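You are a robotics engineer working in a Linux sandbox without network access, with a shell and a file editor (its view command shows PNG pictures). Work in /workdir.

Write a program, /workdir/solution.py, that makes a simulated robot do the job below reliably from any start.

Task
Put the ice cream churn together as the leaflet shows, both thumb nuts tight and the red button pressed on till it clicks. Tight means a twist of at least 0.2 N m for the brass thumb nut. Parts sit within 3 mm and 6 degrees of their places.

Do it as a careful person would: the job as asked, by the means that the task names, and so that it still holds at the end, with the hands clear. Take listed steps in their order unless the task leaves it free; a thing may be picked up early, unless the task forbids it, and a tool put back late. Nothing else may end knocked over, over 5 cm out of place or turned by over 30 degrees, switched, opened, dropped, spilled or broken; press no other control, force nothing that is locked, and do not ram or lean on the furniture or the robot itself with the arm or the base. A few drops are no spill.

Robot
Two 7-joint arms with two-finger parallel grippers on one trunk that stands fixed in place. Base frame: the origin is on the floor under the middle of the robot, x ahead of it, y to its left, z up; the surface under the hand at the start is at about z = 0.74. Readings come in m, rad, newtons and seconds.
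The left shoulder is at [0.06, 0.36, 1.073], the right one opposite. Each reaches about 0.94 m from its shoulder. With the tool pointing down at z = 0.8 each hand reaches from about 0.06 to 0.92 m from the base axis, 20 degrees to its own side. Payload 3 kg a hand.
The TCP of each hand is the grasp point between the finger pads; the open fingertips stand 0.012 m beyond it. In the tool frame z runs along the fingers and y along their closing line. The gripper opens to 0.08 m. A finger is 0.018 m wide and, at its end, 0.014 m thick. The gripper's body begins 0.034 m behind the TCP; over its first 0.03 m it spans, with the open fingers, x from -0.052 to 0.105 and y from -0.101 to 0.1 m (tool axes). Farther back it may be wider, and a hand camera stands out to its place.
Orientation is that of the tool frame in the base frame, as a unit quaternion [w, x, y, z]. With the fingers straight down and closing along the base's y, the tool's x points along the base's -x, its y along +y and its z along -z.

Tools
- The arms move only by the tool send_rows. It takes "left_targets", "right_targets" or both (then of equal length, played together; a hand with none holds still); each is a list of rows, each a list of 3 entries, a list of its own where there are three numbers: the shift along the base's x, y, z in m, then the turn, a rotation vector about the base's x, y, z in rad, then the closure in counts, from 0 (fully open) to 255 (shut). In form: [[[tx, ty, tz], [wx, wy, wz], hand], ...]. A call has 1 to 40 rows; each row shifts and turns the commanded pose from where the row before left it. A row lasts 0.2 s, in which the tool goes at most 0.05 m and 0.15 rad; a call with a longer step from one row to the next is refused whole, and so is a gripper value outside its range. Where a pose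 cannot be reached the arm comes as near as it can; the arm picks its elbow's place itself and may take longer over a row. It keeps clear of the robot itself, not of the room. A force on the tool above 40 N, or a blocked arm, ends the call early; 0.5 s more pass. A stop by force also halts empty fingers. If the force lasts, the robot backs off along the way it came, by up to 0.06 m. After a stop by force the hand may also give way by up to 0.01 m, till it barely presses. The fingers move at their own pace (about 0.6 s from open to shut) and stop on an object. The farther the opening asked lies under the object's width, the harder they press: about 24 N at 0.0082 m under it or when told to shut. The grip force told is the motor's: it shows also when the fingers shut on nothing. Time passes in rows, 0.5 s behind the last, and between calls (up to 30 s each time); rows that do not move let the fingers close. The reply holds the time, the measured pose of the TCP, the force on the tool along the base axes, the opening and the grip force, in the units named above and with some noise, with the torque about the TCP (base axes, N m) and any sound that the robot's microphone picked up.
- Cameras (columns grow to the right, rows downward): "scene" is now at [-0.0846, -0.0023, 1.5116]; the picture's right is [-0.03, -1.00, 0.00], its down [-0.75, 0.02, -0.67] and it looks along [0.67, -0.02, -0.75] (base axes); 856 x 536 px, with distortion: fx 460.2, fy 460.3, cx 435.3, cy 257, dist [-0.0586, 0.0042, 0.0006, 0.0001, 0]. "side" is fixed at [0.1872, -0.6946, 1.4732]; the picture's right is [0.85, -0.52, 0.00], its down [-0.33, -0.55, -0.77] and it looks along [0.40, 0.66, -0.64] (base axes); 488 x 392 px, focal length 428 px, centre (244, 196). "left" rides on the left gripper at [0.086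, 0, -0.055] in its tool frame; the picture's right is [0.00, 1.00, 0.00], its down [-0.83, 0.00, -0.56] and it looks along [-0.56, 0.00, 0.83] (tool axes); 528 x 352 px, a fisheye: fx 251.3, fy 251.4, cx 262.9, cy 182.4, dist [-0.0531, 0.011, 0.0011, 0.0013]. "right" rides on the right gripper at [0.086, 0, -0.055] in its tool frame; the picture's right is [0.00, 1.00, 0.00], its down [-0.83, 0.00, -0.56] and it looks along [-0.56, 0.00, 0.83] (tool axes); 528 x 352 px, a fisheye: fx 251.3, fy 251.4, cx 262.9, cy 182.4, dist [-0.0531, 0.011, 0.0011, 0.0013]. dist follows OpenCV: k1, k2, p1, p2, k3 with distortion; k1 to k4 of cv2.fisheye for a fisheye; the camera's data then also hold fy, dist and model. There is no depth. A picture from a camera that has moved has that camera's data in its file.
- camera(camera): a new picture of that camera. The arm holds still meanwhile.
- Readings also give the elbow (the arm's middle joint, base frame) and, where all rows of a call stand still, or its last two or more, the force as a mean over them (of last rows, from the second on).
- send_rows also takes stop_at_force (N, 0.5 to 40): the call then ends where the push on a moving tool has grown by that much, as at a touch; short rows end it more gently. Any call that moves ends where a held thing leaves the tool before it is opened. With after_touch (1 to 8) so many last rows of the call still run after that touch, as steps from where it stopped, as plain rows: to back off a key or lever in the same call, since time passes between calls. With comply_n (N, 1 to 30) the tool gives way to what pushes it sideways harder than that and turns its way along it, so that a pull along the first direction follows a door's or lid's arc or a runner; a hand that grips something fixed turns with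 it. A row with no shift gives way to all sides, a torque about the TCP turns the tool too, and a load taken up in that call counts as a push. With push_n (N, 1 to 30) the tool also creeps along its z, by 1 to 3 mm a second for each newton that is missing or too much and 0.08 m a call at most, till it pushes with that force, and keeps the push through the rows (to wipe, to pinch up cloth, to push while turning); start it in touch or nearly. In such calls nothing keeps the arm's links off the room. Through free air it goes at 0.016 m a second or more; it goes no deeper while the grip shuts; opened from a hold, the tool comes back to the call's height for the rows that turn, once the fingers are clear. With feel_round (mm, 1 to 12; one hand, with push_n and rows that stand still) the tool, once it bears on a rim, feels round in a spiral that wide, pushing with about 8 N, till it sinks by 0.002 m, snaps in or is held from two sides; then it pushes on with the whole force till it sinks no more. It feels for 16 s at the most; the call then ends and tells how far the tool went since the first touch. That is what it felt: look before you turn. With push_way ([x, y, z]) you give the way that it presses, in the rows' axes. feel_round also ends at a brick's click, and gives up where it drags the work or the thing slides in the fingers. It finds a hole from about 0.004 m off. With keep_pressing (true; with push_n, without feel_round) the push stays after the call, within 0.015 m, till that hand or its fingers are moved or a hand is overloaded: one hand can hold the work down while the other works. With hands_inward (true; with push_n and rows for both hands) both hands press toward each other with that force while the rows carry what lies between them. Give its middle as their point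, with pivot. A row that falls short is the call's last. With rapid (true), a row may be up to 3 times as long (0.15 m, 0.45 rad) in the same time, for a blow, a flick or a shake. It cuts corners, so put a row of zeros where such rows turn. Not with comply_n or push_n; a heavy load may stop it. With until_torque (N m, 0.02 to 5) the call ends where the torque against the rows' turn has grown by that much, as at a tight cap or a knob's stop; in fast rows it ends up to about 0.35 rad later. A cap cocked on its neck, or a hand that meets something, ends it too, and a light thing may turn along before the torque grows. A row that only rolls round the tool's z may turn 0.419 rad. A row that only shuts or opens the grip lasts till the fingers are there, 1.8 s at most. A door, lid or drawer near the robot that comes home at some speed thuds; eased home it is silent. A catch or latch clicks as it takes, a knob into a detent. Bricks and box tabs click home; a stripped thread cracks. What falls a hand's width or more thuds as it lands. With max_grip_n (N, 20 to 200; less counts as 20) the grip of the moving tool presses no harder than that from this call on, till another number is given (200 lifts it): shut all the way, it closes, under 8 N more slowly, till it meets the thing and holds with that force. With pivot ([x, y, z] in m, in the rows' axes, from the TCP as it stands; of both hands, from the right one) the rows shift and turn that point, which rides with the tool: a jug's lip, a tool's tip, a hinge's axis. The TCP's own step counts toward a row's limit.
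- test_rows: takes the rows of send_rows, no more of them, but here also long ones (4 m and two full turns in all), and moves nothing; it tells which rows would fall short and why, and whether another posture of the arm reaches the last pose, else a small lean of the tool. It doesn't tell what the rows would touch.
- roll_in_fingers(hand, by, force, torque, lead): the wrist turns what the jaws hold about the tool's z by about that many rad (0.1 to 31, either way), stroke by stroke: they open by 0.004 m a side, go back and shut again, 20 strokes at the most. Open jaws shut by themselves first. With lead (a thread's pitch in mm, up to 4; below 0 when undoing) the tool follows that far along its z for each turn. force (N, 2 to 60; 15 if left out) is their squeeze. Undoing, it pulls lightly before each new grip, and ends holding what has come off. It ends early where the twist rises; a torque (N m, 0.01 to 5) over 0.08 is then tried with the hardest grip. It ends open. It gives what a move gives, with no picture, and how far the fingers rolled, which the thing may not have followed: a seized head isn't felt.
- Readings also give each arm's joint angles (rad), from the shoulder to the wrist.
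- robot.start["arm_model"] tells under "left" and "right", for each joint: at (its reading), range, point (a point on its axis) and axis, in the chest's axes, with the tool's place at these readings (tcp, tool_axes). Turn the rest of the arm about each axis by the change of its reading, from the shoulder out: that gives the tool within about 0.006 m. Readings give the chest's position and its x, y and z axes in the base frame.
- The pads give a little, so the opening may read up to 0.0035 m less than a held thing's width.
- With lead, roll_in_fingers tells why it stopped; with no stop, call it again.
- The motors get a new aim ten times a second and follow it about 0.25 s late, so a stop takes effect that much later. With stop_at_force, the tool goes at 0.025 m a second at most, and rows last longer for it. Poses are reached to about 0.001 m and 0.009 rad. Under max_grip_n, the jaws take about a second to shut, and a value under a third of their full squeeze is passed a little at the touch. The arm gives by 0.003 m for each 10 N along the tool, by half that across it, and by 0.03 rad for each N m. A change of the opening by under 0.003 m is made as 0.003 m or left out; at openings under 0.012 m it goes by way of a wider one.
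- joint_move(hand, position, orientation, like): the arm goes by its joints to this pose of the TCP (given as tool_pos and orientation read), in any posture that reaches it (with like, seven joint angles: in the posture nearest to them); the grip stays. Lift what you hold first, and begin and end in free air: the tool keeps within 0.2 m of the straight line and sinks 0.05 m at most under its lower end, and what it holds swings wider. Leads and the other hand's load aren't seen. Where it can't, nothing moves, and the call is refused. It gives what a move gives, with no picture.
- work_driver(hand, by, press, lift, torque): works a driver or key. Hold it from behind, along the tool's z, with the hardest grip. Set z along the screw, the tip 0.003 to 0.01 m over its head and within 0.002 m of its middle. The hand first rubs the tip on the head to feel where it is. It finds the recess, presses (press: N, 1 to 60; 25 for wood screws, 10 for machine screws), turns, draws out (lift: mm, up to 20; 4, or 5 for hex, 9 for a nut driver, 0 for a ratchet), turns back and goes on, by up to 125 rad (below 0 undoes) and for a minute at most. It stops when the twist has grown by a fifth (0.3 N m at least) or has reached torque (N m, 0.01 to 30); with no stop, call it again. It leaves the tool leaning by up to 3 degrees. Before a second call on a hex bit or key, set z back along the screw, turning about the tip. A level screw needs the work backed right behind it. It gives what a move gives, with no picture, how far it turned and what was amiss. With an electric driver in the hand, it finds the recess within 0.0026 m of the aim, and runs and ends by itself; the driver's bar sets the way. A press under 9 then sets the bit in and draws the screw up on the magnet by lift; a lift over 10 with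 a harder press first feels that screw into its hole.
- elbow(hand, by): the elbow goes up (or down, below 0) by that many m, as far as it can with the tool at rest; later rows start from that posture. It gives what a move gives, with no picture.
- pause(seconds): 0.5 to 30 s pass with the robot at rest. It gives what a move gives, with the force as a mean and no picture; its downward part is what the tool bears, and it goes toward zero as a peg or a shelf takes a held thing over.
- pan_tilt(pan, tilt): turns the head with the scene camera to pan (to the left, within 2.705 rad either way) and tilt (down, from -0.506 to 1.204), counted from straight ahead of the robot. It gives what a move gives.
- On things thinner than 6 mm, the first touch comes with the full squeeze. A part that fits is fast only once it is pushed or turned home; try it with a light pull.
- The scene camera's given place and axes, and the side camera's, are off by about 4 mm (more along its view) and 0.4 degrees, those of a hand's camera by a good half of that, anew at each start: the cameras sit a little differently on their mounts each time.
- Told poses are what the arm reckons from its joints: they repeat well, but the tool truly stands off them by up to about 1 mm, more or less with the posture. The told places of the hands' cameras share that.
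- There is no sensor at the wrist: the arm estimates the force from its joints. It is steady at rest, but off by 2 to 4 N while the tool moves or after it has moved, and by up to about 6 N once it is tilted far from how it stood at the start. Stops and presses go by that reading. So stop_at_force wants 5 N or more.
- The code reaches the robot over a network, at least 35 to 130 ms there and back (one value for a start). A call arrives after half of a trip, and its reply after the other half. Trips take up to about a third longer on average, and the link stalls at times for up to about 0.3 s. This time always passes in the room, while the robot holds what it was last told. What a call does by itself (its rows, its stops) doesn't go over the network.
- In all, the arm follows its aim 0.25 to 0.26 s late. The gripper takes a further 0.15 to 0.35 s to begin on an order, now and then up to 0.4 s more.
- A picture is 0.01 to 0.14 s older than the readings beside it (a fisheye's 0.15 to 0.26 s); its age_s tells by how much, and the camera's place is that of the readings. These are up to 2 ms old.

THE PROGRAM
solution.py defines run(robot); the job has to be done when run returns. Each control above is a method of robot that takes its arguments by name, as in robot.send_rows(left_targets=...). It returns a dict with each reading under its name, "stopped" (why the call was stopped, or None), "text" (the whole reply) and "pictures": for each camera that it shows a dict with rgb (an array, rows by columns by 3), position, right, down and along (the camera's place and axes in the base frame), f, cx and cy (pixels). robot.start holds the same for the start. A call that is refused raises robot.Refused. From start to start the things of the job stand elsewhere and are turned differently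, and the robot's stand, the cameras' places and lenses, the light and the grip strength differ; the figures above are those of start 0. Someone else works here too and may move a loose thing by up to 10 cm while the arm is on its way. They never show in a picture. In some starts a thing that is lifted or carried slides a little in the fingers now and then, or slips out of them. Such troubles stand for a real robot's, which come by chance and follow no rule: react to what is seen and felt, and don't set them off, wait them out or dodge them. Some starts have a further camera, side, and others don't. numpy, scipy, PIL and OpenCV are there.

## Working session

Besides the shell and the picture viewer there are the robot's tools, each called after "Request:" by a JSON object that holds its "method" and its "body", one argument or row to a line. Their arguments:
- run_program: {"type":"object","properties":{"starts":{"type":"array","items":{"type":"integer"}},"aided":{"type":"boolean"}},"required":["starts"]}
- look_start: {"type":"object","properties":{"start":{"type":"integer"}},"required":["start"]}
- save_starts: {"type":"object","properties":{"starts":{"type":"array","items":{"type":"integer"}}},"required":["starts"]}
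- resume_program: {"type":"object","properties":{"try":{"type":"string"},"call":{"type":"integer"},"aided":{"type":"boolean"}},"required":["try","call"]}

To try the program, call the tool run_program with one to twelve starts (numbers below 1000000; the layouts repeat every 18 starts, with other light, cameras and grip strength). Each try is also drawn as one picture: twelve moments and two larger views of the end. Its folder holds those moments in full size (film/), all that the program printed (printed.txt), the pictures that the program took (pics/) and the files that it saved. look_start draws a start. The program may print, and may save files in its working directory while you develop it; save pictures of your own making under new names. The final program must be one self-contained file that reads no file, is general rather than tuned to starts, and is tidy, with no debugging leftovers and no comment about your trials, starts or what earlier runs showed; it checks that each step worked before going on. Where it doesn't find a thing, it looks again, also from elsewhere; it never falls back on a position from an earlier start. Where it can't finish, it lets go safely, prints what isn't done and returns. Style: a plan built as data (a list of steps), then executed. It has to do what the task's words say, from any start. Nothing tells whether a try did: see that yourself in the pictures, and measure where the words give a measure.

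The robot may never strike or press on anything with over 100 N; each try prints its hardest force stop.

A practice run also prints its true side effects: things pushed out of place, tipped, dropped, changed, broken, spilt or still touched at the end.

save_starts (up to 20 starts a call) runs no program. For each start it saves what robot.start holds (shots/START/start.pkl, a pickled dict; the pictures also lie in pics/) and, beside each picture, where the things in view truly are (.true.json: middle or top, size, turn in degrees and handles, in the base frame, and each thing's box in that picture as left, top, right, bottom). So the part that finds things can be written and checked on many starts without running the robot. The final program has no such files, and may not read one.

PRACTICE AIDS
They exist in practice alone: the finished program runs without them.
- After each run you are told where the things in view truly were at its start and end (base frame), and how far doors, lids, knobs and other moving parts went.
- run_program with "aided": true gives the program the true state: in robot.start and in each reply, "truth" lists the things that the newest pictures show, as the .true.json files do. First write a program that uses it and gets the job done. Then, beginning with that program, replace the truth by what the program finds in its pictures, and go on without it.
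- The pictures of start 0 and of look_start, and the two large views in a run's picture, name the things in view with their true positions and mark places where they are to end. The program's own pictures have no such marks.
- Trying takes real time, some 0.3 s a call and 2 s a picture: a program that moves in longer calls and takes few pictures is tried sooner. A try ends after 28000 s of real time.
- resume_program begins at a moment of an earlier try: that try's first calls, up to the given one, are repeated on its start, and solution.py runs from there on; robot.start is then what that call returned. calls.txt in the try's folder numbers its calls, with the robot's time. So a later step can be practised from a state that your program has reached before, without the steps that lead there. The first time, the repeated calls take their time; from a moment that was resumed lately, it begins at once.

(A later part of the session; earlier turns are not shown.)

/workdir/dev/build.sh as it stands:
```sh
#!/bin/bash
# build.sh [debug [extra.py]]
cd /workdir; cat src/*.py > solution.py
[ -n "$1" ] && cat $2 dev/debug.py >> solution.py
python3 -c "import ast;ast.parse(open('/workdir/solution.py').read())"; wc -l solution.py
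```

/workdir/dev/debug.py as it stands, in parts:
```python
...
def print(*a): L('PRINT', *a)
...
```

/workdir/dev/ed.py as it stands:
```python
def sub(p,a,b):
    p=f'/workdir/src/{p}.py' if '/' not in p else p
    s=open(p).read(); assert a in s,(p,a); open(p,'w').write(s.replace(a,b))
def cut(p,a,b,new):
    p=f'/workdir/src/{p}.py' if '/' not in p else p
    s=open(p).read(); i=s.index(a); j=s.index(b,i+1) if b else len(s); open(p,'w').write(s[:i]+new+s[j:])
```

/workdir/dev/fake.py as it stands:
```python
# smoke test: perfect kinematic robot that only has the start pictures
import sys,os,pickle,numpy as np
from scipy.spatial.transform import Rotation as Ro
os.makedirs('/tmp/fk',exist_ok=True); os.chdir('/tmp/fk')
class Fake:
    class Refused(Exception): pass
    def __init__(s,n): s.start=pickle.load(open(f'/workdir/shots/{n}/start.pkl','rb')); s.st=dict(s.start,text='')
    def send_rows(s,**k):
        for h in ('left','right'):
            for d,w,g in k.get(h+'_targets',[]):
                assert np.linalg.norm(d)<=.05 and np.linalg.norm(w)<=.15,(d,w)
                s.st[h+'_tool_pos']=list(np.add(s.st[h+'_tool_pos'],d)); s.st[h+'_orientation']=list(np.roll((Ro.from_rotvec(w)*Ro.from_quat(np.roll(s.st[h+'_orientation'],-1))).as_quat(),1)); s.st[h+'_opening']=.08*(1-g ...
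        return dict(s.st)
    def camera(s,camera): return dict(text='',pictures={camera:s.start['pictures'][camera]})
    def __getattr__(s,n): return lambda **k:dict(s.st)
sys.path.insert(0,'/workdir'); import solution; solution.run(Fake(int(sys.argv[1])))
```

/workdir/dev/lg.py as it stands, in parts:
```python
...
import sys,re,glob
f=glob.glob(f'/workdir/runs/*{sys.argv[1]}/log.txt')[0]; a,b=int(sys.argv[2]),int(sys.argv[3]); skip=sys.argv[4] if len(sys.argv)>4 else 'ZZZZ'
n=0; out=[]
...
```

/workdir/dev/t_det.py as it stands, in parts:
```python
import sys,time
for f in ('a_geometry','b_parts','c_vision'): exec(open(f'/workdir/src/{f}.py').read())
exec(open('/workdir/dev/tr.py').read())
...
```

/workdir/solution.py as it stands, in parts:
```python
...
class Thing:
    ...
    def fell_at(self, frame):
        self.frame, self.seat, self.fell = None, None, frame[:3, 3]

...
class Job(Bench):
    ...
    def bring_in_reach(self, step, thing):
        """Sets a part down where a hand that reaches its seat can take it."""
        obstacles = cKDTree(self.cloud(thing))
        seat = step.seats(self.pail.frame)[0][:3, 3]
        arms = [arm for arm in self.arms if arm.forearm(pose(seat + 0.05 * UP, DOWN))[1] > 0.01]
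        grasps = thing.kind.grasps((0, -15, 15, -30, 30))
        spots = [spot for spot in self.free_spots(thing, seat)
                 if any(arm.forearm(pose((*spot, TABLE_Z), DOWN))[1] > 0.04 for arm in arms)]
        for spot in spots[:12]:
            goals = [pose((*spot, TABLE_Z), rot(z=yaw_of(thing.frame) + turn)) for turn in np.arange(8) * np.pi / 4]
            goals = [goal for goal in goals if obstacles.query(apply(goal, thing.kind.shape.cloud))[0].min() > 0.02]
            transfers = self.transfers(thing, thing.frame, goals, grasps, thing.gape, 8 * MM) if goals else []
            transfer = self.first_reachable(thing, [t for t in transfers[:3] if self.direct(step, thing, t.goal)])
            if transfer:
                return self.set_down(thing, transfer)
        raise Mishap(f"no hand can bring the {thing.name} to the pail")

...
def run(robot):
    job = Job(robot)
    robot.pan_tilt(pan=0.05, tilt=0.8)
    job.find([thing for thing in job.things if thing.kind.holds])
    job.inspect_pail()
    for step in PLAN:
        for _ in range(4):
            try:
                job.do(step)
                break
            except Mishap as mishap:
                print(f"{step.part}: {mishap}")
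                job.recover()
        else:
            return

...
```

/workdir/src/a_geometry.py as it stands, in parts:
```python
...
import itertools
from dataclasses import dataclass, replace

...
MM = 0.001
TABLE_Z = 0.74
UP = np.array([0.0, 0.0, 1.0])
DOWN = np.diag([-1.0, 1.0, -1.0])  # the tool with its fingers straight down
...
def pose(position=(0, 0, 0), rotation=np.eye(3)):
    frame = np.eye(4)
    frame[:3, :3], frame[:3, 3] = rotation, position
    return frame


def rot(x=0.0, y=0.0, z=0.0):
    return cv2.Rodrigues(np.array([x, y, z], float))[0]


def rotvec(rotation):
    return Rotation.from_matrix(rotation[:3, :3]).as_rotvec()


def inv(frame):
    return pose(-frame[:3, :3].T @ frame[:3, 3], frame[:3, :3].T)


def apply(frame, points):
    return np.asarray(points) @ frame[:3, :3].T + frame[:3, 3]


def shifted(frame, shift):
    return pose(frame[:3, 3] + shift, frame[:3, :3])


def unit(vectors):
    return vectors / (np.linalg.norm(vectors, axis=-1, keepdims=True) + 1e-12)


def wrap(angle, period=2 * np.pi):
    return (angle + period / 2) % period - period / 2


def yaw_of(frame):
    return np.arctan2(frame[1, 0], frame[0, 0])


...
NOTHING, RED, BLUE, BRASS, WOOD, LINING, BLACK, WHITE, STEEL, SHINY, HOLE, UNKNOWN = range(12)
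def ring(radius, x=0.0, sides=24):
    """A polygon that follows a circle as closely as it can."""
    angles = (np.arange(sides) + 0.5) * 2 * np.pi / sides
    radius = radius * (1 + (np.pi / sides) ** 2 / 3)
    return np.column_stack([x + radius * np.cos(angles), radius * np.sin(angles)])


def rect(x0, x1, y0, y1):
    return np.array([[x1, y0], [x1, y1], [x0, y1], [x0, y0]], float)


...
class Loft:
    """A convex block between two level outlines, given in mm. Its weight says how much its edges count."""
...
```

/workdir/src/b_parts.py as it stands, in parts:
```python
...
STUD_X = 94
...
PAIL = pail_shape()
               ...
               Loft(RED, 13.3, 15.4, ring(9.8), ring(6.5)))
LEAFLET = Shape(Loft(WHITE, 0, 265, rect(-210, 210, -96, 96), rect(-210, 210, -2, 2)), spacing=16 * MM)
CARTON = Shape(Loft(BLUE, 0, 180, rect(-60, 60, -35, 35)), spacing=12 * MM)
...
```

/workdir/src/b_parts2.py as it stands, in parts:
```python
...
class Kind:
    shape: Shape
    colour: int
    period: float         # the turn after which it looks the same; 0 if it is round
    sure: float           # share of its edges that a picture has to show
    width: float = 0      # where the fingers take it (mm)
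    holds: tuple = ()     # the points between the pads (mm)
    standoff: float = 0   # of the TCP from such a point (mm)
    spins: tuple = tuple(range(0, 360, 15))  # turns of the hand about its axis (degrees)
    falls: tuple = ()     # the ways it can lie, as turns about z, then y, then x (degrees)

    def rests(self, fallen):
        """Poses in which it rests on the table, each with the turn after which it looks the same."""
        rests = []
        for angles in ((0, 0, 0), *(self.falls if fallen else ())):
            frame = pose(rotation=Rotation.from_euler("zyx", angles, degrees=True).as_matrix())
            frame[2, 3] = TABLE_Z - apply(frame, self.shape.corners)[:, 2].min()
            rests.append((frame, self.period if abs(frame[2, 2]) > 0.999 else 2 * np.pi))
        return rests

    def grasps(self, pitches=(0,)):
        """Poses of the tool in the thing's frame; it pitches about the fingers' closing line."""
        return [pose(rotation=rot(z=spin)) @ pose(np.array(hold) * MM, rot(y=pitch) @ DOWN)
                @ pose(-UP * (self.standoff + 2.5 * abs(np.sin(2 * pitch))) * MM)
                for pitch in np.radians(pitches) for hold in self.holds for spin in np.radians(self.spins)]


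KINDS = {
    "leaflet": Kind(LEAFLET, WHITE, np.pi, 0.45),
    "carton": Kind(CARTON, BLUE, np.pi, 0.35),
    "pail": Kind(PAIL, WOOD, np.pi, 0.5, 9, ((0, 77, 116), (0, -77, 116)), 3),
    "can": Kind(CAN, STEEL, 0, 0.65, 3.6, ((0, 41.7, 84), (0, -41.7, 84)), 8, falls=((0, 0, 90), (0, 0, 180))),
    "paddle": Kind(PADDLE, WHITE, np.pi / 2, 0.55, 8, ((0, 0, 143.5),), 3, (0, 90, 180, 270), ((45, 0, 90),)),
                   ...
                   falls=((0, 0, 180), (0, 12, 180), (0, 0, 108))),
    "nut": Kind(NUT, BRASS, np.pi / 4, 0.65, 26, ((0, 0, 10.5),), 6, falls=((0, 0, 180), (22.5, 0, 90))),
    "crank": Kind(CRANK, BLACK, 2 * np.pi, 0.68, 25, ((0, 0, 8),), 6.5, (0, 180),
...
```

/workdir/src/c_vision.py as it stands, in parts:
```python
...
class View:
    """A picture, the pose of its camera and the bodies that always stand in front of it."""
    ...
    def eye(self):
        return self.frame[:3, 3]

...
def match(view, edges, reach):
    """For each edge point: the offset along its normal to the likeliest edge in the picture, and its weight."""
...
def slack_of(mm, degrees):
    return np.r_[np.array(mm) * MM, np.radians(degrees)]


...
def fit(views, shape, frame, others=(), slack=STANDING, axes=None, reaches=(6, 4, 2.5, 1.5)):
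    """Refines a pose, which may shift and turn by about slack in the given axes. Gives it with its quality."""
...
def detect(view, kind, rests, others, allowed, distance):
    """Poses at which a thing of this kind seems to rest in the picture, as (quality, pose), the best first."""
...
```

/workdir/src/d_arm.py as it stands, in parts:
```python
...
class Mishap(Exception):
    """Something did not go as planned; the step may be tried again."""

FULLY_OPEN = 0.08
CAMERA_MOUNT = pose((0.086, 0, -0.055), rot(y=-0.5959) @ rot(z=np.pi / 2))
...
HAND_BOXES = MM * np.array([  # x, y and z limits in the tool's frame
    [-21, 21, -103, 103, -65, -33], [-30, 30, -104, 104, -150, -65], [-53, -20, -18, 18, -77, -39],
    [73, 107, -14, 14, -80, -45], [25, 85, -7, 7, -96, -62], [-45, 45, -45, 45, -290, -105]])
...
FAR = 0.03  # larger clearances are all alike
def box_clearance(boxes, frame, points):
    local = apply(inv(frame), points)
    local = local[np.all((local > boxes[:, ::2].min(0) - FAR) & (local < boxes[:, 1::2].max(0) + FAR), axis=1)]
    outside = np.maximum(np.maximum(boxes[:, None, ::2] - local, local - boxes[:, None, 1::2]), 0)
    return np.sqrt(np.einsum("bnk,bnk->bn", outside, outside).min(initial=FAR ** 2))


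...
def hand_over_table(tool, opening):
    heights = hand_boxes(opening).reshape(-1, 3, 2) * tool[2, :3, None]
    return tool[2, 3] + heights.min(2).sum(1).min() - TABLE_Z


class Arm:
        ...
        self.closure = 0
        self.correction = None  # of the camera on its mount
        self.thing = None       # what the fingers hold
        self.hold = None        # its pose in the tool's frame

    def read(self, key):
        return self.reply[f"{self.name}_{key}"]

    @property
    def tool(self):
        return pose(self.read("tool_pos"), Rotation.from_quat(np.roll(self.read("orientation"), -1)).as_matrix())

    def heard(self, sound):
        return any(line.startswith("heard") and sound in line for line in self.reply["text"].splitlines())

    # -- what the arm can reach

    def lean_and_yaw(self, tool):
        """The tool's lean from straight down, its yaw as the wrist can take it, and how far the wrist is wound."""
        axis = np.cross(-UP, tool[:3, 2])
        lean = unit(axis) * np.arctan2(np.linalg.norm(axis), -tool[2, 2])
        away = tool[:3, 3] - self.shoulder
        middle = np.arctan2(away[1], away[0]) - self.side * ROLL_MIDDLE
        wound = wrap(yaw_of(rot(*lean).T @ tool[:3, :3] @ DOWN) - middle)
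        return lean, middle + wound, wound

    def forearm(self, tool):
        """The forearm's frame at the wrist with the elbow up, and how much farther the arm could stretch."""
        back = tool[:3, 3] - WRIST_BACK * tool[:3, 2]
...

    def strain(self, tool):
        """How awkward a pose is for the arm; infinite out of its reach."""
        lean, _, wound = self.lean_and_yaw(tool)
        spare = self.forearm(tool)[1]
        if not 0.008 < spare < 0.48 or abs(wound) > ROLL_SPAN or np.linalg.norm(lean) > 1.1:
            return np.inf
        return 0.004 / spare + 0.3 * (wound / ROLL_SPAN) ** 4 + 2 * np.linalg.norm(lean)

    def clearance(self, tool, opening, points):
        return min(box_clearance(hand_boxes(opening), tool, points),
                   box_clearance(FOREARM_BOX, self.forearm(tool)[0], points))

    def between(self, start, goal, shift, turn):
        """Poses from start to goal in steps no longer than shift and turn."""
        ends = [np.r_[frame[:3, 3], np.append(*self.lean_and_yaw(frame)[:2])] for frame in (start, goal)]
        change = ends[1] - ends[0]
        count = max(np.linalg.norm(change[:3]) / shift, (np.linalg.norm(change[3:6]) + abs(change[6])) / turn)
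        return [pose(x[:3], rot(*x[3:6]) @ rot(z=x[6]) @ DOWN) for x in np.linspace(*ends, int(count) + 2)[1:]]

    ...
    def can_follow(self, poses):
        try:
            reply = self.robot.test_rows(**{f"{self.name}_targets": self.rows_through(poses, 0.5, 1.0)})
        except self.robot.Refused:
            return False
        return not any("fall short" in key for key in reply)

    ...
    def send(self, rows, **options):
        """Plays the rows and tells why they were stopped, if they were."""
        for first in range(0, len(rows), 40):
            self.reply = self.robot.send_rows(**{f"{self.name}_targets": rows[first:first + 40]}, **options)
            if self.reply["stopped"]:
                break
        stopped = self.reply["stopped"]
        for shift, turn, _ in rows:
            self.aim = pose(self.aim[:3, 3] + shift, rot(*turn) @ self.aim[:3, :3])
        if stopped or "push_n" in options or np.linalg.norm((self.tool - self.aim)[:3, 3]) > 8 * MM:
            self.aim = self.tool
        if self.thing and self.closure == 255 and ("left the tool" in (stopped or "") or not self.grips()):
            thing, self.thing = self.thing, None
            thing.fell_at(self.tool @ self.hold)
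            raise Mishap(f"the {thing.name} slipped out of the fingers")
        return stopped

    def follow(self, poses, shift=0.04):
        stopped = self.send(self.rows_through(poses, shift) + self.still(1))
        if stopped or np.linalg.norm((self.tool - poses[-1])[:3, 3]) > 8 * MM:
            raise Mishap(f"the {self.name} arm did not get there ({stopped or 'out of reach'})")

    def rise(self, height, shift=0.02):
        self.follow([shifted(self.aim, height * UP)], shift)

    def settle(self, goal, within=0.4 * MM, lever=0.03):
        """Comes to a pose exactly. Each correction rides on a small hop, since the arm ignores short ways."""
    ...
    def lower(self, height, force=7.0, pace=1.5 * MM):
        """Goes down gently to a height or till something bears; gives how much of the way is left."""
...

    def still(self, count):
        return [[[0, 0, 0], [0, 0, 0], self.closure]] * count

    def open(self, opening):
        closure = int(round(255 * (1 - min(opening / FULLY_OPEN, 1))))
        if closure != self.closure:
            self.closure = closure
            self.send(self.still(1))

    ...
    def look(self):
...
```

View /workdir/view/a.png

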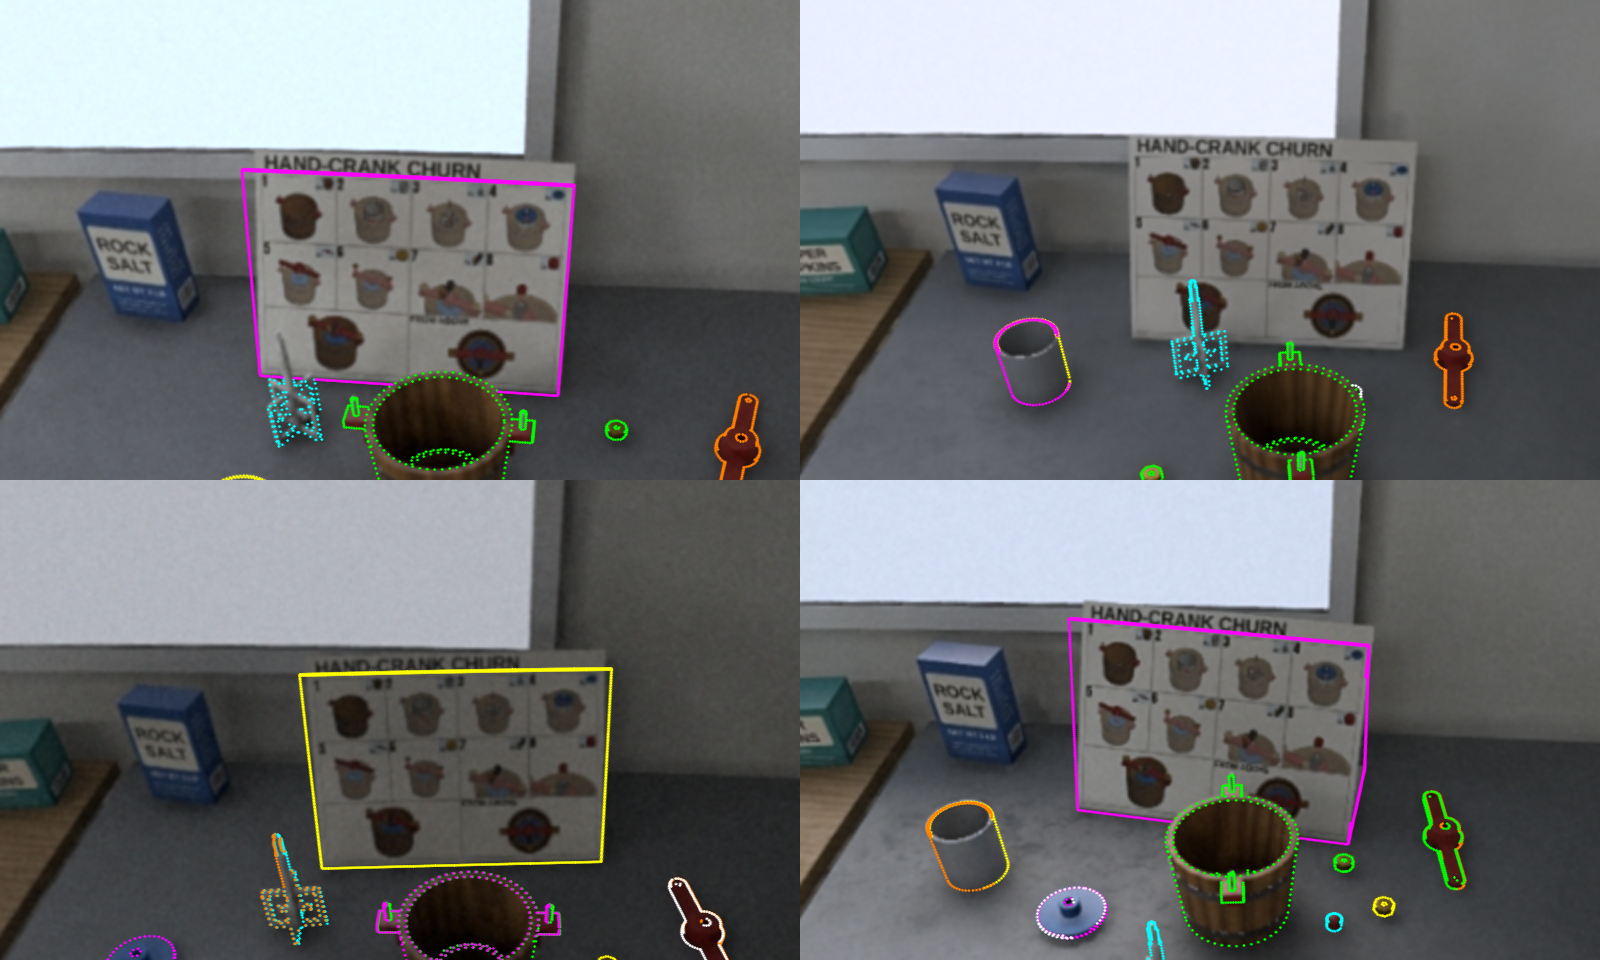

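```bash
cd /workdir && python3 - <<'E'
exec(open('dev/ed.py').read())
sub('b_parts',"Loft(WHITE, 0, 265, rect(-210, 210, -96, 96), rect(-210, 210, -2, 2))","Loft(SHINY, 0, 265, rect(-210, 210, -96, -90), rect(-210, 210, 90, 96))")
cut('b_parts2',"    def grasps(","\n\nKINDS",'''    @property
    def gape(self):
        """The opening with which the fingers come to it."""
        return min(self.width + 26, 80) * MM

    def grasps(self, pitches=(0,), spins=None):
        """Poses of the tool in the thing's frame; it pitches about the fingers' closing line."""
        grasps = [pose(np.array(hold) * MM, rot(z=spin) @ rot(y=pitch) @ DOWN) @ pose((0, aside * MM, 0))
                  @ pose(-UP * (self.standoff + 2.5 * abs(np.sin(2 * pitch))) * MM)
                  for pitch in np.radians(pitches) for hold in self.holds for aside in {self.aside, -self.aside}
                  for spin in np.radians(spins or self.spins)]
        return [grasp for grasp in grasps if box_clearance(HAND_BOXES, grasp, self.shape.cloud) > 2 * MM]
''')
sub('b_parts2',"    holds: tuple = ()     # the points between the pads (mm)\n","    holds: tuple = ()     # the middles of these places (mm)\n")
sub('b_parts2',"then y, then x (degrees)\n","then y, then x (degrees)\n    aside: float = 0      # of the pads from such a middle, where they pinch a wall (mm)\n")
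sub('b_parts2','Kind(LEAFLET, WHITE, np.pi, 0.45)','Kind(LEAFLET, SHINY, 2 * np.pi, 0.45)')
sub('b_parts2','0.5, 9, ((0, 77, 116), (0, -77, 116)), 3)','0.5, 25.4, ((STUD_X, 0, 120), (-STUD_X, 0, 120)), 7, (0, 180))')
sub('b_parts2','((0, 41.7, 84), (0, -41.7, 84)), 8, falls=((0, 0, 90), (0, 0, 180)))','((0, 0, 84),), 8, falls=((0, 0, 90), (0, 0, 180)), aside=41.7)')
sub('b_parts2','((0, 0, 10.5),), 6,','((0, 0, 10.5),), 6.5,')
sub('d_arm','''            thing.fell_at(self.tool @ self.hold)
            raise Mishap(f"the {thing.name} slipped out of the fingers")''','''            thing.frame, thing.fallen = self.tool @ self.hold, True
            raise Slip(thing)''')
sub('d_arm','''FULLY_OPEN = 0.08''','''class Slip(Mishap):
    def __init__(self, thing):
        super().__init__(f"the {thing.name} slipped out of the fingers")
        self.thing = thing


FULLY_OPEN = 0.08''')
sub('d_arm','''    def strain(self, tool):''','''    def drawn_in(self, tool, spare):
        """The pose, moved towards the shoulder on its level as far as it takes to have it in reach."""
        inward = unit((self.shoulder - tool[:3, 3]) * (1, 1, 0))
        return shifted(tool, 1.1 * max(spare - self.forearm(tool)[1], 0) * inward)

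    def strain(self, tool):''')
sub('a_geometry',"import dataclass, replace","import dataclass, field")
E
cat > src/e_bench.py <<'E'
# ---------------------------------------------------------------- the workbench: finding, taking and carrying things

CRUISE_Z = TABLE_Z + 0.21  # empty hands cross the table no lower than this


@dataclass(eq=False)
class Thing:
    name: str
    kind: Kind
    frame: np.ndarray = None  # where it was last seen; None if that is unknown
    seat: np.ndarray = None   # its pose in the pail's frame, once it is put in
    fallen: bool = False      # whether it may lie otherwise than upright
    missed: list = field(default_factory=list)  # where a hand has looked for it in vain


@dataclass
class Transfer:
    cost: float
    arm: Arm
    grasp: np.ndarray  # the tool in the thing's frame
    goal: np.ndarray   # the thing in the base frame


def untwisted(frame, like, period):
    """The frame turned about its own z, as far as the thing's symmetry allows, to lie most like another."""
    relative = frame[:3, :3].T @ like[:3, :3]
    twist = np.arctan2(relative[1, 0] - relative[0, 1], relative[0, 0] + relative[1, 1])
    return frame @ pose(rotation=rot(z=twist - wrap(twist, period) if period else twist))


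class Bench:
    def __init__(self, robot):
        self.robot = robot
        self.arms = [Arm(robot, "left"), Arm(robot, "right")]
        names = ("pail", "leaflet", "carton", "lid", "bridge", "can", "paddle", "crank", "nut", "nut", "button")
        self.things = [Thing(name, KINDS[name]) for name in names]
        self.pail = self.things[0]
        self.table = []  # points at which parts were seen to stand

    def named(self, name):
        return [thing for thing in self.things if thing.name == name]

    def riders(self, thing):
        """The thing and all that moves with it."""
        return [other for other in self.things if other is thing or thing is self.pail and other.seat is not None]

    def place(self, thing, frame):
        for rider in self.riders(thing):
            rider.frame = frame if rider is thing or frame is None else frame @ rider.seat
        if thing.seat is not None:
            thing.seat = inv(self.pail.frame) @ frame

    def bodies(self, *but):
        return [(t.kind.shape, t.frame) for t in self.things if t.frame is not None and t not in but]

    def cloud(self, thing):
        """Points on everything that does not move with this thing."""
        clouds = [apply(frame, shape.cloud) for shape, frame in self.bodies(*self.riders(thing))]
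        return np.vstack([np.zeros((1, 3)), *clouds])

    # -- finding

    def spot(self, view, thing, near=None, within=0.0, to_beat=0.0):
        """Searches one picture for a thing, all over the table or near a point."""
        def allowed(point, margin):
            if near is not None:
                return apart(point, near) < within + margin
            if not thing.kind.holds:
                return 0.75 - margin < point[0] < 1.3 + margin and abs(point[1]) < 0.7 + margin
            return 0.25 - margin < point[0] < 1.03 + margin and abs(point[1]) < 0.68 + margin and \
                all(apart(point, place) > 0.02 - margin for place in thing.missed)

        kind, obstacles = thing.kind, cKDTree(self.cloud(thing))
        distance = 1.35 * (view.eye[2] - TABLE_Z) if near is None else np.linalg.norm(view.eye - near)
        others = self.bodies(*self.riders(thing))
        for quality, frame in detect(view, kind, kind.rests(thing.fallen), others, allowed, distance):
            crowded = np.mean(obstacles.query(apply(frame, kind.shape.cloud))[0] < 5 * MM) > 0.15
            if quality > max(kind.sure, to_beat) and not crowded:
                self.place(thing, frame if thing.frame is None else untwisted(frame, thing.frame, kind.period))
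                self.table += [frame[:2, 3]] if kind.holds else []
                return True
        return False

    def survey(self):
        """Looks over the whole table from the head, with the arms out of the way."""
        for arm in self.arms:
            self.park(arm)
        self.robot.pan_tilt(pan=0.05, tilt=0.8)
        view = View(self.robot.camera(camera="scene")["pictures"]["scene"])
        for thing in self.things:
            if thing.frame is None and thing.seat is None:
                self.spot(view, thing)

    def lookouts(self):
        """Poses from which a hand's camera sees the table from other sides."""
        middle = self.pail.frame[:3, 3] if self.pail.frame is not None else np.array([0.62, 0, 0])
        for ahead, aside, yaw in ((0.05, 0.17, 1.3), (0.0, 0.36, 0.6), (-0.2, 0.1, 0.0), (-0.2, 0.45, 0.0),
                                  (0.1, 0.3, 2.6)):
            for arm in self.arms:
                tool = pose((middle[0] + ahead, middle[1] + aside * arm.side, 1.05), rot(z=-yaw * arm.side) @ DOWN)
                yield arm, arm.drawn_in(tool, 0.04)

    def find(self, things):
        """Makes sure that the places of these things are known."""
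        def missing():
            return [thing for thing in things if thing.frame is None]

        if missing():
            self.survey()
        for arm, tool in self.lookouts():
            if missing():
                self.travel(arm, tool)
                view = arm.look()
                for thing in missing():
                    self.spot(view, thing)
        for thing in missing():
            thing.missed.clear()
            raise Mishap(f"the {thing.name} is nowhere to be seen")

    def refine(self, view, thing):
        """Measures a thing in a close picture, and searches around if it isn't where it was. Gives how far it is."""
        kind, before = thing.kind, thing.frame
        frame, quality = fit([view], kind.shape, before, self.bodies(thing))
        self.place(thing, untwisted(frame, before, kind.period))
        near = apply(before, kind.shape.centre)
        if quality < kind.sure + 0.2 and not self.spot(view, thing, near, 0.04, quality) and quality < kind.sure:
            if not self.spot(view, thing, near, 0.14):
                self.place(thing, None)
                thing.missed.append(before[:3, 3])
                raise Mishap(f"the {thing.name} is not where it was")
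        return apart(thing.frame, before)

    def inspect(self, thing):
        """Takes a close picture of the place where a thing is believed to be."""
        middle = np.append(apply(thing.frame, thing.kind.shape.centre)[:2], TABLE_Z + 0.25)
        choices = [(arm, arm.drawn_in(pose(middle, rot(z=yaw) @ DOWN), 0.03))
                   for arm in self.arms for yaw in np.radians(range(0, 360, 30))]
        arm, tool = min(choices, key=lambda c: c[0].strain(c[1]) + 10 * apart(c[1], middle) + apart(c[1], c[0].aim))
        self.travel(arm, at_height(tool, self.headroom(arm, [tool], 0.02)[0]))
        return arm.look()

    # -- moving among the things

    def park(self, arm):
        if np.linalg.norm((arm.tool - arm.home)[:3, 3]) > 0.02:
            arm.follow(self.route(arm, arm.home), 0.048)

    def make_way_for(self, arm):
        self.park(self.arms[arm is self.arms[0]])

    def travel(self, arm, goal):
        self.make_way_for(arm)
        arm.follow(self.route(arm, goal), 0.025 if arm.thing else 0.048)
        if not arm.thing:
            arm.open(FULLY_OPEN)

    def headroom(self, arm, path, margin):
        """For each pose, the least height from which the hand and its load are clear of everything."""
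        points = self.cloud(arm.thing)
        obstacles, opening = cKDTree(points), arm.read("opening") if arm.thing else FULLY_OPEN
        load = apply(arm.hold, arm.thing.kind.shape.cloud[::2]) if arm.thing else np.zeros((1, 3))

        def clear(tool):
            carried = apply(tool, load)
            return min(hand_over_table(tool, opening), carried[:, 2].min() - TABLE_Z) >= margin and \
                obstacles.query(carried, distance_upper_bound=margin)[0].min() >= margin and \
                arm.clearance(tool, opening, points) >= margin

        lifts = np.arange(0, 0.4, 0.008)
        return np.array([tool[2, 3] + next((lift for lift in lifts if clear(shifted(tool, lift * UP))), lifts[-1])
                         for tool in path])

    def route(self, arm, goal):
        """Straight up, across and down. A load goes no higher than it has to."""
        path = [arm.aim, *arm.between(arm.aim, goal, 0.015 if arm.thing else 0.04, 0.13)]
        if arm.thing:
            path = [at_height(tool, min(arm.aim[2, 3], goal[2, 3])) for tool in path]
        elif apart(arm.aim, goal) > 0.03:
            path = [at_height(tool, max(tool[2, 3], CRUISE_Z)) for tool in path]
        heights = np.pad(self.headroom(arm, path, 0.012 if arm.thing else 0.02), 1, "edge")
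        heights = np.max([heights[:-2], heights[1:-1], heights[2:]], axis=0)
        heights = np.minimum(np.maximum.accumulate(heights), np.maximum.accumulate(heights[::-1])[::-1])
        return [*map(at_height, path, heights), goal]

    # -- choosing a grasp

    def awkwardness(self, arm, tool, opening, points, margin):
        """The cost of bringing the hand straight down to a pose; infinite if it would touch something."""
        cost = max(arm.strain(tool), arm.strain(at_height(tool, max(tool[2, 3] + 0.1, CRUISE_Z))))
        if cost == np.inf or hand_over_table(tool, opening) < MM:
            return np.inf
        room = FAR
        for lift in (0, 0.03, 0.06, 0.09):
            room = min(room, arm.clearance(shifted(tool, lift * UP), opening, points))
            if room < margin:
                return np.inf
        return cost + 2 * (1 - room / FAR) ** 2

    def transfers(self, thing, start, goals, grasps, opening, margin):
        """All ways for one hand to bring a thing from start to one of the goals, the easiest first."""
        points, found = self.cloud(thing), []
        for arm in self.arms:
            costs = {}
            for grasp in grasps:
                taking = self.awkwardness(arm, start @ grasp, thing.kind.gape, points, 5 * MM)
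                for goal in goals if taking < np.inf else ():
                    tool = goal @ grasp
                    key = tuple(np.round(tool, 3).ravel())
                    if key not in costs:
                        costs[key] = self.awkwardness(arm, tool, opening, points, margin)
                    if costs[key] < np.inf:
                        turn = arm.lean_and_yaw(tool)[1] - arm.lean_and_yaw(start @ grasp)[1]
                        found.append(Transfer(taking + costs[key] + 0.1 * abs(turn), arm, grasp, goal))
        return sorted(found, key=lambda transfer: transfer.cost)

    def first_reachable(self, thing, transfers):
        for transfer in transfers[:3] + transfers[3::len(transfers) // 8 + 1]:
            self.make_way_for(transfer.arm)
            ends = [thing.frame @ transfer.grasp, transfer.goal @ transfer.grasp]
            over = [shifted(tool, 0.1 * UP) for tool in ends]
            if transfer.arm.can_follow([over[0], ends[0], *over, ends[1]]):
                return transfer
        return None

    # -- taking and letting go

    def take(self, thing, arm, grasp):
        kind, hover = thing.kind, thing.frame @ grasp
        hover = at_height(hover, self.headroom(arm, [shifted(hover, 0.04 * UP)], 0.02)[0])
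        self.travel(arm, hover)
        self.refine(arm.look(), thing)
        tool = thing.frame @ grasp
        if apart(tool, hover) > 0.03 or np.linalg.norm(rotvec(inv(tool) @ hover)) > 0.4 or \
                self.awkwardness(arm, tool, kind.gape, self.cloud(thing), 2 * MM) == np.inf:
            raise Mishap(f"the {thing.name} is not where it was")
        arm.open(kind.gape)
        arm.follow([at_height(tool, hover[2, 3]), shifted(tool, 0.025 * UP)], 0.02)
        if self.refine(arm.look(), thing) > 5 * MM:
            raise Mishap(f"the {thing.name} has moved")
        arm.settle(thing.frame @ grasp, 0.8 * MM)
        arm.open(0)
        arm.thing, arm.hold = thing, inv(arm.tool) @ thing.frame
        arm.send(arm.still(1))
        frame, _ = fit([arm.look()], kind.shape, thing.frame, self.bodies(thing), slack_of((3, 3, 0.5), (0.3, 0.3, 5)))
        arm.hold = inv(arm.tool) @ untwisted(frame, thing.frame, kind.period)

    def check_hold(self, arm, view):
        """Measures how the thing sits in the fingers, since it may have slid."""
        thing, tool = arm.thing, arm.tool
        slack = slack_of((4, 0.4, 4), (1, 8, 5))
        frame, _ = fit([view], thing.kind.shape, tool @ arm.hold, self.bodies(thing), slack, tool, (10, 6, 4, 2.5, 1.5))
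        thing.frame = untwisted(frame, tool @ arm.hold, thing.kind.period)
        arm.hold = inv(tool) @ thing.frame

    def let_go(self, arm, opening):
        thing, arm.thing = arm.thing, None
        self.place(thing, arm.tool @ arm.hold)
        arm.open(opening)

    def free_places(self, thing, towards):
        """For each spot of the table with room for a thing, its upright poses there; the handiest spot first."""
        grid = np.mgrid[0.3:0.85:0.025, -0.5:0.55:0.025].reshape(2, -1).T
        grid = grid[Delaunay(self.table).find_simplex(grid) >= 0]
        points = self.cloud(thing)
        footprints = cKDTree(points[:, :2])
        room = footprints.query(grid)[0]
        elbow_room = cKDTree(points[points[:, 2] > TABLE_Z + 0.04, :2]).query(grid)[0]
        way = np.linalg.norm(grid - thing.frame[:2, 3], axis=1) + np.linalg.norm(grid - towards[:2], axis=1)
        order = np.argsort(way + 4 * np.maximum(0.08 - room, 0) + 3 * np.maximum(0.14 - elbow_room, 0))
        for spot in grid[order][room[order] > 0.04]:
            places = [pose((*spot, TABLE_Z), rot(z=yaw_of(thing.frame) + k * np.pi / 4)) for k in range(8)]
            places = [p for p in places if footprints.query(apply(p, thing.kind.shape.cloud)[:, :2])[0].min() > 0.025]
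            if places:
                yield places

    def set_down(self, arm, goal):
        """Stands the thing in the fingers on the table."""
        thing = arm.thing
        self.travel(arm, shifted(goal, 0.015 * UP) @ inv(arm.hold))
        self.check_hold(arm, arm.look())
        arm.follow([shifted(goal, 5 * MM * UP) @ inv(arm.hold)], 0.01)
        arm.lower(arm.tool[2, 3] - 6 * MM)
        self.let_go(arm, thing.kind.gape)
        self.place(thing, goal)
        thing.fallen = False
        arm.rise(0.03)


E
cat > src/f_job.py <<'E'
# ---------------------------------------------------------------- the job

ANY_TURN = tuple(range(0, 360, 15))
THREAD_LEAD = 1.0 * MM / (2 * np.pi)  # per radian
TIGHT = 0.25  # N m


@dataclass
class Step:
    part: str
    onto: str            # the part that guides it
    seat: tuple          # where it ends, in the pail's frame (mm)
    entry: float         # the height at which it begins to engage (mm)
    rest: float          # the height down to which the fingers bring it (mm)
    turns: tuple = ANY_TURN  # its possible turns in the pail's frame (degrees)
    spins: tuple = None  # the grasps that suit, if not all
    gap: float = 12      # by how much the fingers open to let it go (mm)
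    wiggle: float = 0    # the turn to try where it does not go on at once (degrees)
    fasten: object = None
    thing: Thing = None  # the part that this step has put on

    def seats(self, pail):
        return [pail @ pose(np.r_[self.seat[:2], self.rest] * MM, rot(z=np.radians(turn))) for turn in self.turns]


class Job(Bench):
    # -- getting a part into a hand that reaches its seat

    def direct(self, step, thing, start):
        return self.transfers(thing, start, step.seats(self.pail.frame), thing.kind.grasps(spins=step.spins),
                              (thing.kind.width + step.gap) * MM, 0.3 * MM)

    def in_reach(self, frame, spare):
        return [arm for arm in self.arms if arm.forearm(pose((*frame[:2, 3], CRUISE_Z + 0.05), DOWN))[1] > spare]

    def relay(self, step, thing):
        """Sets a part down where a hand that reaches its seat can take it. Tells whether there was a way."""
        points, seat = self.cloud(thing), step.seats(self.pail.frame)[0]
        grasps = [grasp for grasp in thing.kind.grasps((0, -15, 15, -30, 30)) if any(
            self.awkwardness(arm, thing.frame @ grasp, thing.kind.gape, points, 5 * MM) < np.inf for arm in self.arms)]
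        takers = {arm for arm in self.arms for grasp in grasps if arm.strain(thing.frame @ grasp) < np.inf}
        placers = set(self.in_reach(seat, 0.008))
        spots = (places for places in self.free_places(thing, seat[:3, 3])
                 if all(arms & set(self.in_reach(places[0], 0.03)) for arms in (takers, placers)))
        for places in itertools.islice(spots, 0, 24, 3):
            transfers = self.transfers(thing, thing.frame, places, grasps, thing.kind.gape, 8 * MM)
            best = [next((t for t in transfers if t.goal is place), None) for place in places]
            onward = [(t, self.direct(step, thing, t.goal)) for t in best if t and (thing.kind.period or t is transfers[0])]
            ranked = sorted(((t.cost + then[0].cost, t) for t, then in onward if then), key=lambda pair: pair[0])
            transfer = self.first_reachable(thing, [t for _, t in ranked])
            if transfer:
                self.take(thing, transfer.arm, transfer.grasp)
                self.set_down(transfer.arm, transfer.goal)
                return True
        return False

    def slide_pail(self, step, thing):
        """Slides the pail by an ear, no farther than it takes to reach the seat and to get at the part."""
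        pail, obstacles = self.pail, cKDTree(self.cloud(self.pail))

        def moved(x, y, turn):
            return pose(pail.frame[:3, 3] + (x, y, 0), rot(z=turn) @ pail.frame[:3, :3])

        def suits(move):
            goal = moved(*move)
            return apart(goal, thing.frame) > 0.16 and self.in_reach(goal, 0.025) and \
                self.in_reach(step.seats(goal)[0], 0.02) and \
                all(obstacles.query(apply(moved(*move * share), PAIL.cloud[::5]))[0].min() > 0.015
                    for share in (1, 0.7, 0.4))

        moves = np.mgrid[-0.15:0.05:0.015, -0.15:0.151:0.015, -0.9:0.91:0.45].reshape(3, -1).T
        efforts = np.linalg.norm(moves * (1, 1, 0.1), axis=1)
        for move in itertools.islice(filter(suits, moves[np.argsort(efforts)][np.sort(efforts) > 0.02]), 30):
            transfer = self.first_reachable(pail, self.transfers(
                pail, pail.frame, [moved(*move)], pail.kind.grasps(), pail.kind.gape, 5 * MM))
            if transfer:
                path = [moved(*move * share) for share in np.linspace(0, 1, 13)[1:]]
                self.take(pail, transfer.arm, transfer.grasp)
                transfer.arm.follow([at_height(frame @ transfer.grasp, transfer.arm.aim[2, 3]) for frame in path], 0.01)
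                self.let_go(transfer.arm, pail.kind.gape)
                self.refine(self.inspect(pail), pail)
                return True
        return False

    def fetch(self, step):
        """Takes the step's part; gives the arm and the part's goal in the pail's frame."""
        loose = [thing for thing in self.named(step.part) if thing.seat is None]
        self.find([self.pail, *loose])
        seat = step.seats(self.pail.frame)[0][:3, 3]
        opposite = 2 * self.pail.frame[:3, 3] - seat
        thing = min(loose, key=lambda t: apart(t.frame, seat) - apart(t.frame, opposite))
        for _ in range(4):
            transfer = self.first_reachable(thing, self.direct(step, thing, thing.frame))
            if transfer:
                self.take(thing, transfer.arm, transfer.grasp)
                return transfer.arm, inv(self.pail.frame) @ transfer.goal
            if not self.relay(step, thing) and not self.slide_pail(step, thing):
                break
        raise Mishap(f"no hand can bring the {thing.name} to the pail")

    # -- putting it on

    def measure(self, view, thing, slack):
        frame, quality = fit([view], thing.kind.shape, thing.frame, self.bodies(thing), slack)
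        return untwisted(frame, thing.frame, thing.kind.period), quality

    def check_churn(self, view, guide):
        """Measures the pail and the part on it that guides the next one; gives by how much the pail has moved."""
        moved = self.refine(view, self.pail)
        self.place(self.pail, self.measure(view, self.pail, slack_of((3, 3, 1), (0.02, 0.02, 3)))[0])
        if guide is not self.pail:
            frame, quality = self.measure(view, guide, slack_of((2, 2, 0.2), (0.05, 0.05, 3)))
            if quality > 0.5:
                self.place(guide, frame)
        return moved

    def line_up(self, step, arm, goal):
        """Holds the part exactly over the place where it begins to engage; gives the tool's height at the goal."""
        guide = self.named(step.onto)[0]

        def tool_at(height):
            play = np.zeros(3) if guide is self.pail else guide.seat[:3, 3] * (1, 1, 0)
            part = self.pail.frame @ at_height(shifted(goal, play), height * MM)
            return pose(part[:3, 3], rot(z=yaw_of(part))) @ inv(arm.hold)

        for _ in range(3):
            self.travel(arm, tool_at(step.entry + 14))
            view = arm.look()
            self.check_hold(arm, view)
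            if self.check_churn(view, guide) < 0.01:
                break
        if arm.clearance(tool_at(step.rest), arm.read("opening"), self.cloud(arm.thing)) <= 0:
            raise Mishap(f"the {step.part} has slid too far in the fingers")
        arm.follow([tool_at(step.entry + 8)], 0.01)
        view = arm.look()
        self.check_hold(arm, view)
        self.check_churn(view, guide)
        arm.settle(tool_at(step.entry + 2.5), lever=arm.thing.kind.shape.radius if step.wiggle else 0)
        return tool_at(step.rest)[2, 3]

    def insert(self, step, arm, height):
        """Lowers the part to a height. Where it bears too soon, it is lifted a little and tried close by."""
        nearby = [(0, 0, turn) for turn in (1, -1) if step.wiggle]
        nearby += [(*spot, 0) for spot in np.vstack([ring(0.9, 0, 6), ring(1.9, 0, 10)])]
        nearby += [(0, 0, turn) for turn in (2, -2, 3, -3) if step.wiggle]
        floor = height - (2 * MM if step.rest == step.seat[2] or step.fasten else 0)
        stuck = np.inf
        while arm.lower(floor) + floor > height + 2.5 * MM:
            if arm.tool[2, 3] < stuck - 2.5 * MM:
                stuck, base, tries = arm.tool[2, 3], arm.aim @ arm.hold, iter(nearby)
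            x, y, turn = next(tries, (None,) * 3)
            if x is None:
                return False
            tool = base @ pose((x * MM, y * MM, 0), rot(z=np.radians(turn * step.wiggle))) @ inv(arm.hold)
            arm.follow([at_height(frame, stuck + 2.5 * MM) for frame in (arm.aim, tool)])
        return True

    def confirm(self, step, view):
        """Checks in a picture that the step's part sits in its place."""
        thing = step.thing
        self.check_churn(view, self.pail)
        frame, quality = self.measure(view, thing, slack_of((1.5, 1.5, 3), (1, 1, 4)))
        print("SEATED", thing.name, (inv(self.pail.frame) @ frame)[:3, 3] * 1000, round(quality, 2))

    def screw_down(self, step, arm):
        """Runs a nut down its stud, stroke by stroke, and then twists it tight."""
        nut, opening = step.thing, (step.thing.kind.width + step.gap) * MM
        left = (step.rest - step.seat[2]) * MM / THREAD_LEAD

        def regrip(wound):
            arm.open(opening)
            self.check_churn(arm.look(), self.pail)
            tool = pose(apply(self.pail.frame, np.add(step.seat, (0, 0, 16.5)) * MM + max(left, 0) * THREAD_LEAD * UP), DOWN)
            tool = pose(tool[:3, 3], rot(z=wound - arm.lean_and_yaw(tool)[2]) @ DOWN)
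            arm.roll(wound - arm.lean_and_yaw(arm.aim)[2], 0.4)
            arm.settle(tool, MM)
            arm.open(0)
            if abs(arm.read("opening") - nut.kind.width * MM) > 2 * MM:
                raise Mishap("the nut is not on its stud")

        while left > 4:
            regrip(2.2)
            stroke = min(left - 3, 4.4)
            arm.roll(-stroke, 0.14, THREAD_LEAD)
            left -= stroke
        regrip(2.2)
        twists = []
        while sum(twist >= TIGHT for twist in twists) < 2:
            if left < -12:
                raise Mishap("the nut does not get tight")
            if arm.lean_and_yaw(arm.aim)[2] < -2:
                regrip(2.2)
            arm.open(0)
            arm.roll(-0.2, 0.05, THREAD_LEAD * (left > 0))
            left -= 0.2
            loaded = arm.read("torque")[2]
            arm.open(opening)
            twists.append(loaded - arm.read("torque")[2])
            print("TWIST", round(left, 1), round(twists[-1], 2))

    def click_on(self, step, arm):
        raise SystemExit

    def do(self, step):
        if step.thing is None:
            arm, goal = self.fetch(step)
            if not any(self.insert(step, arm, self.line_up(step, arm, goal)) for _ in range(2)):
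                raise Mishap(f"the {step.part} does not go on")
            step.thing = arm.thing
            self.let_go(arm, (step.thing.kind.width + step.gap) * MM)
            step.thing.seat = at_height(goal, step.seat[2] * MM)
            self.place(self.pail, self.pail.frame)
        if step.fasten:
            step.fasten(self, step, arm)
        arm.rise(0.05)
        arm.open(FULLY_OPEN)
        self.confirm(step, arm.look())

    def recover(self, mishap):
        for arm in self.arms:
            if arm.thing:
                raise SystemExit
        if isinstance(mishap, Slip):
            thing = mishap.thing
            self.place(thing, at_height(thing.frame, TABLE_Z))
            self.refine(self.inspect(thing), thing)


def make_plan():
    nut = dict(part="nut", onto="pail", entry=150, rest=140, gap=10, fasten=Job.screw_down)
    return [
        Step("can", "pail", (0, 0, 12), entry=24, rest=12, gap=6),
        Step("paddle", "can", (0, 0, 16), entry=100, rest=16, turns=(0, 90, 180, 270), gap=20),
        Step("lid", "can", (0, 0, 93.5), entry=179, rest=121.5),
        Step("bridge", "pail", (0, 0, 126), entry=179, rest=126, turns=(0, 180), spins=(90, 270), wiggle=0.6),
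        Step(seat=(STUD_X, 0, 134), **nut),
        Step(seat=(-STUD_X, 0, 134), **nut),
        Step("crank", "bridge", (0, 0, 152), entry=179, rest=152, turns=(90, 270), spins=(0,), wiggle=4),
        Step("button", "crank", (0, 0, 168), entry=179, rest=174, fasten=Job.click_on),
    ]


def run(robot):
    job = Job(robot)
    job.find([thing for thing in job.things if thing.kind.holds])
    job.refine(job.inspect(job.pail), job.pail)
    for step in make_plan():
        last = None
        for _ in range(6):
            try:
                job.recover(last)
                job.do(step)
                break
            except Mishap as mishap:
                print(f"{step.part}: {mishap}")
                last = mishap
        else:
            return
E
python3 - <<'E'
exec(open('/workdir/dev/ed.py').read())
sub('a_geometry','''def unit(vectors):''','''def at_height(frame, height):
    return shifted(frame, (height - frame[2, 3]) * UP)


def apart(a, b):
    """The level distance between two points or poses."""
    return np.linalg.norm(np.subtract(*(p[:2, 3] if np.ndim(p) == 2 else p[:2] for p in (a, b))))


def unit(vectors):''')
sub('d_arm','''    def still(self, count):''','''    def roll(self, angle, pace, lead=0.0):
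        """Turns the upright hand about its axis, following a thread's lead."""
        count = int(abs(angle) / pace) + 1
        turn = -self.aim[:3, 2] * angle / count
        if self.send([[[0, 0, lead * angle / count], turn.tolist(), self.closure]] * count):
            raise Mishap(f"the {self.name} hand cannot turn")

    def still(self, count):''')
E
dev/build.sh debug; timeout 100 python3 dev/fake.py 3; grep -v detect /tmp/fk/log.txt | cut -c1-150 | tail -8
cat > dev/sm.py <<'E'
# sm.py NNN : one-line summaries of a batch
import sys,glob,re
for d in sorted(glob.glob(f'/workdir/runs/{sys.argv[1]}_*'),key=lambda d:int(d.split('start')[1])):
    out=[];n=0;pecks=0;tw=[]
    for l in open(d+'/log.txt'):
        m=re.match(r'#(\d+)',l); n=int(m[1]) if m else n
        if re.search(r'insert \{',l): pecks+=1
        if re.search(r'set_down>rise',l): out.append('relay')
        if re.search(r'slide_pail \{',l): out.append(f'SLIDE@{n}')
        if 'joint_move' in l: out.append('jm')
        if 'heard' in l: out.append(re.search(r'heard: ([^|\n]*)',l)[1].strip())
        if l.startswith('PRINT TWIST'): tw.append(l.split()[2:]); continue
        if l.startswith('PRINT SEATED'):
            v=re.findall(r'-?\d+\.?\d*(?:e[-+]\d+)?',l); out.append(l.split()[2][:3]+(f' p{pecks}' if pecks else '')+(' '+','.join('%.1f'%float(x) for x in v[:3])+' q'+v[-1][1:] if len(sys.argv)>2 else '')+(f' T@{tw[-1][0]}:'+','.join(t[1].replace('0.','.') for t in tw if abs(float(t[1]))>.07) if tw else '')); pecks=0; tw=[]
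        elif l.startswith('PRINT'): out.append(f'!{n} '+l[6:].strip().replace('the ','')+(f' p{pecks}' if pecks else '')); pecks=0
        elif re.match(r'\S*(Error|Exit|Refused|Mishap)',l): out.append(f'!!{n} '+l.strip()[:150]+(f' p{pecks}' if pecks else ''))
        elif l.startswith('END'): out.append('cpu%d'%float(l.split()[-1]))
    print(d.split('start')[1]+':','; '.join(out))
E
```

```text
1376 solution.py
  File "/workdir/solution.py", line 1282, in run
    job.find([thing for thing in job.things if thing.kind.holds])
    ~~~~~~~~^^^^^^^^^^^^^^^^^^^^^^^^^^^^^^^^^^^^^^^^^^^^^^^^^^^^^
  File "/workdir/solution.py", line 867, in find
    raise Mishap(f"the {thing.name} is nowhere to be seen")
solution.Mishap: the nut is nowhere to be seen

END cpu 13.997609218
```

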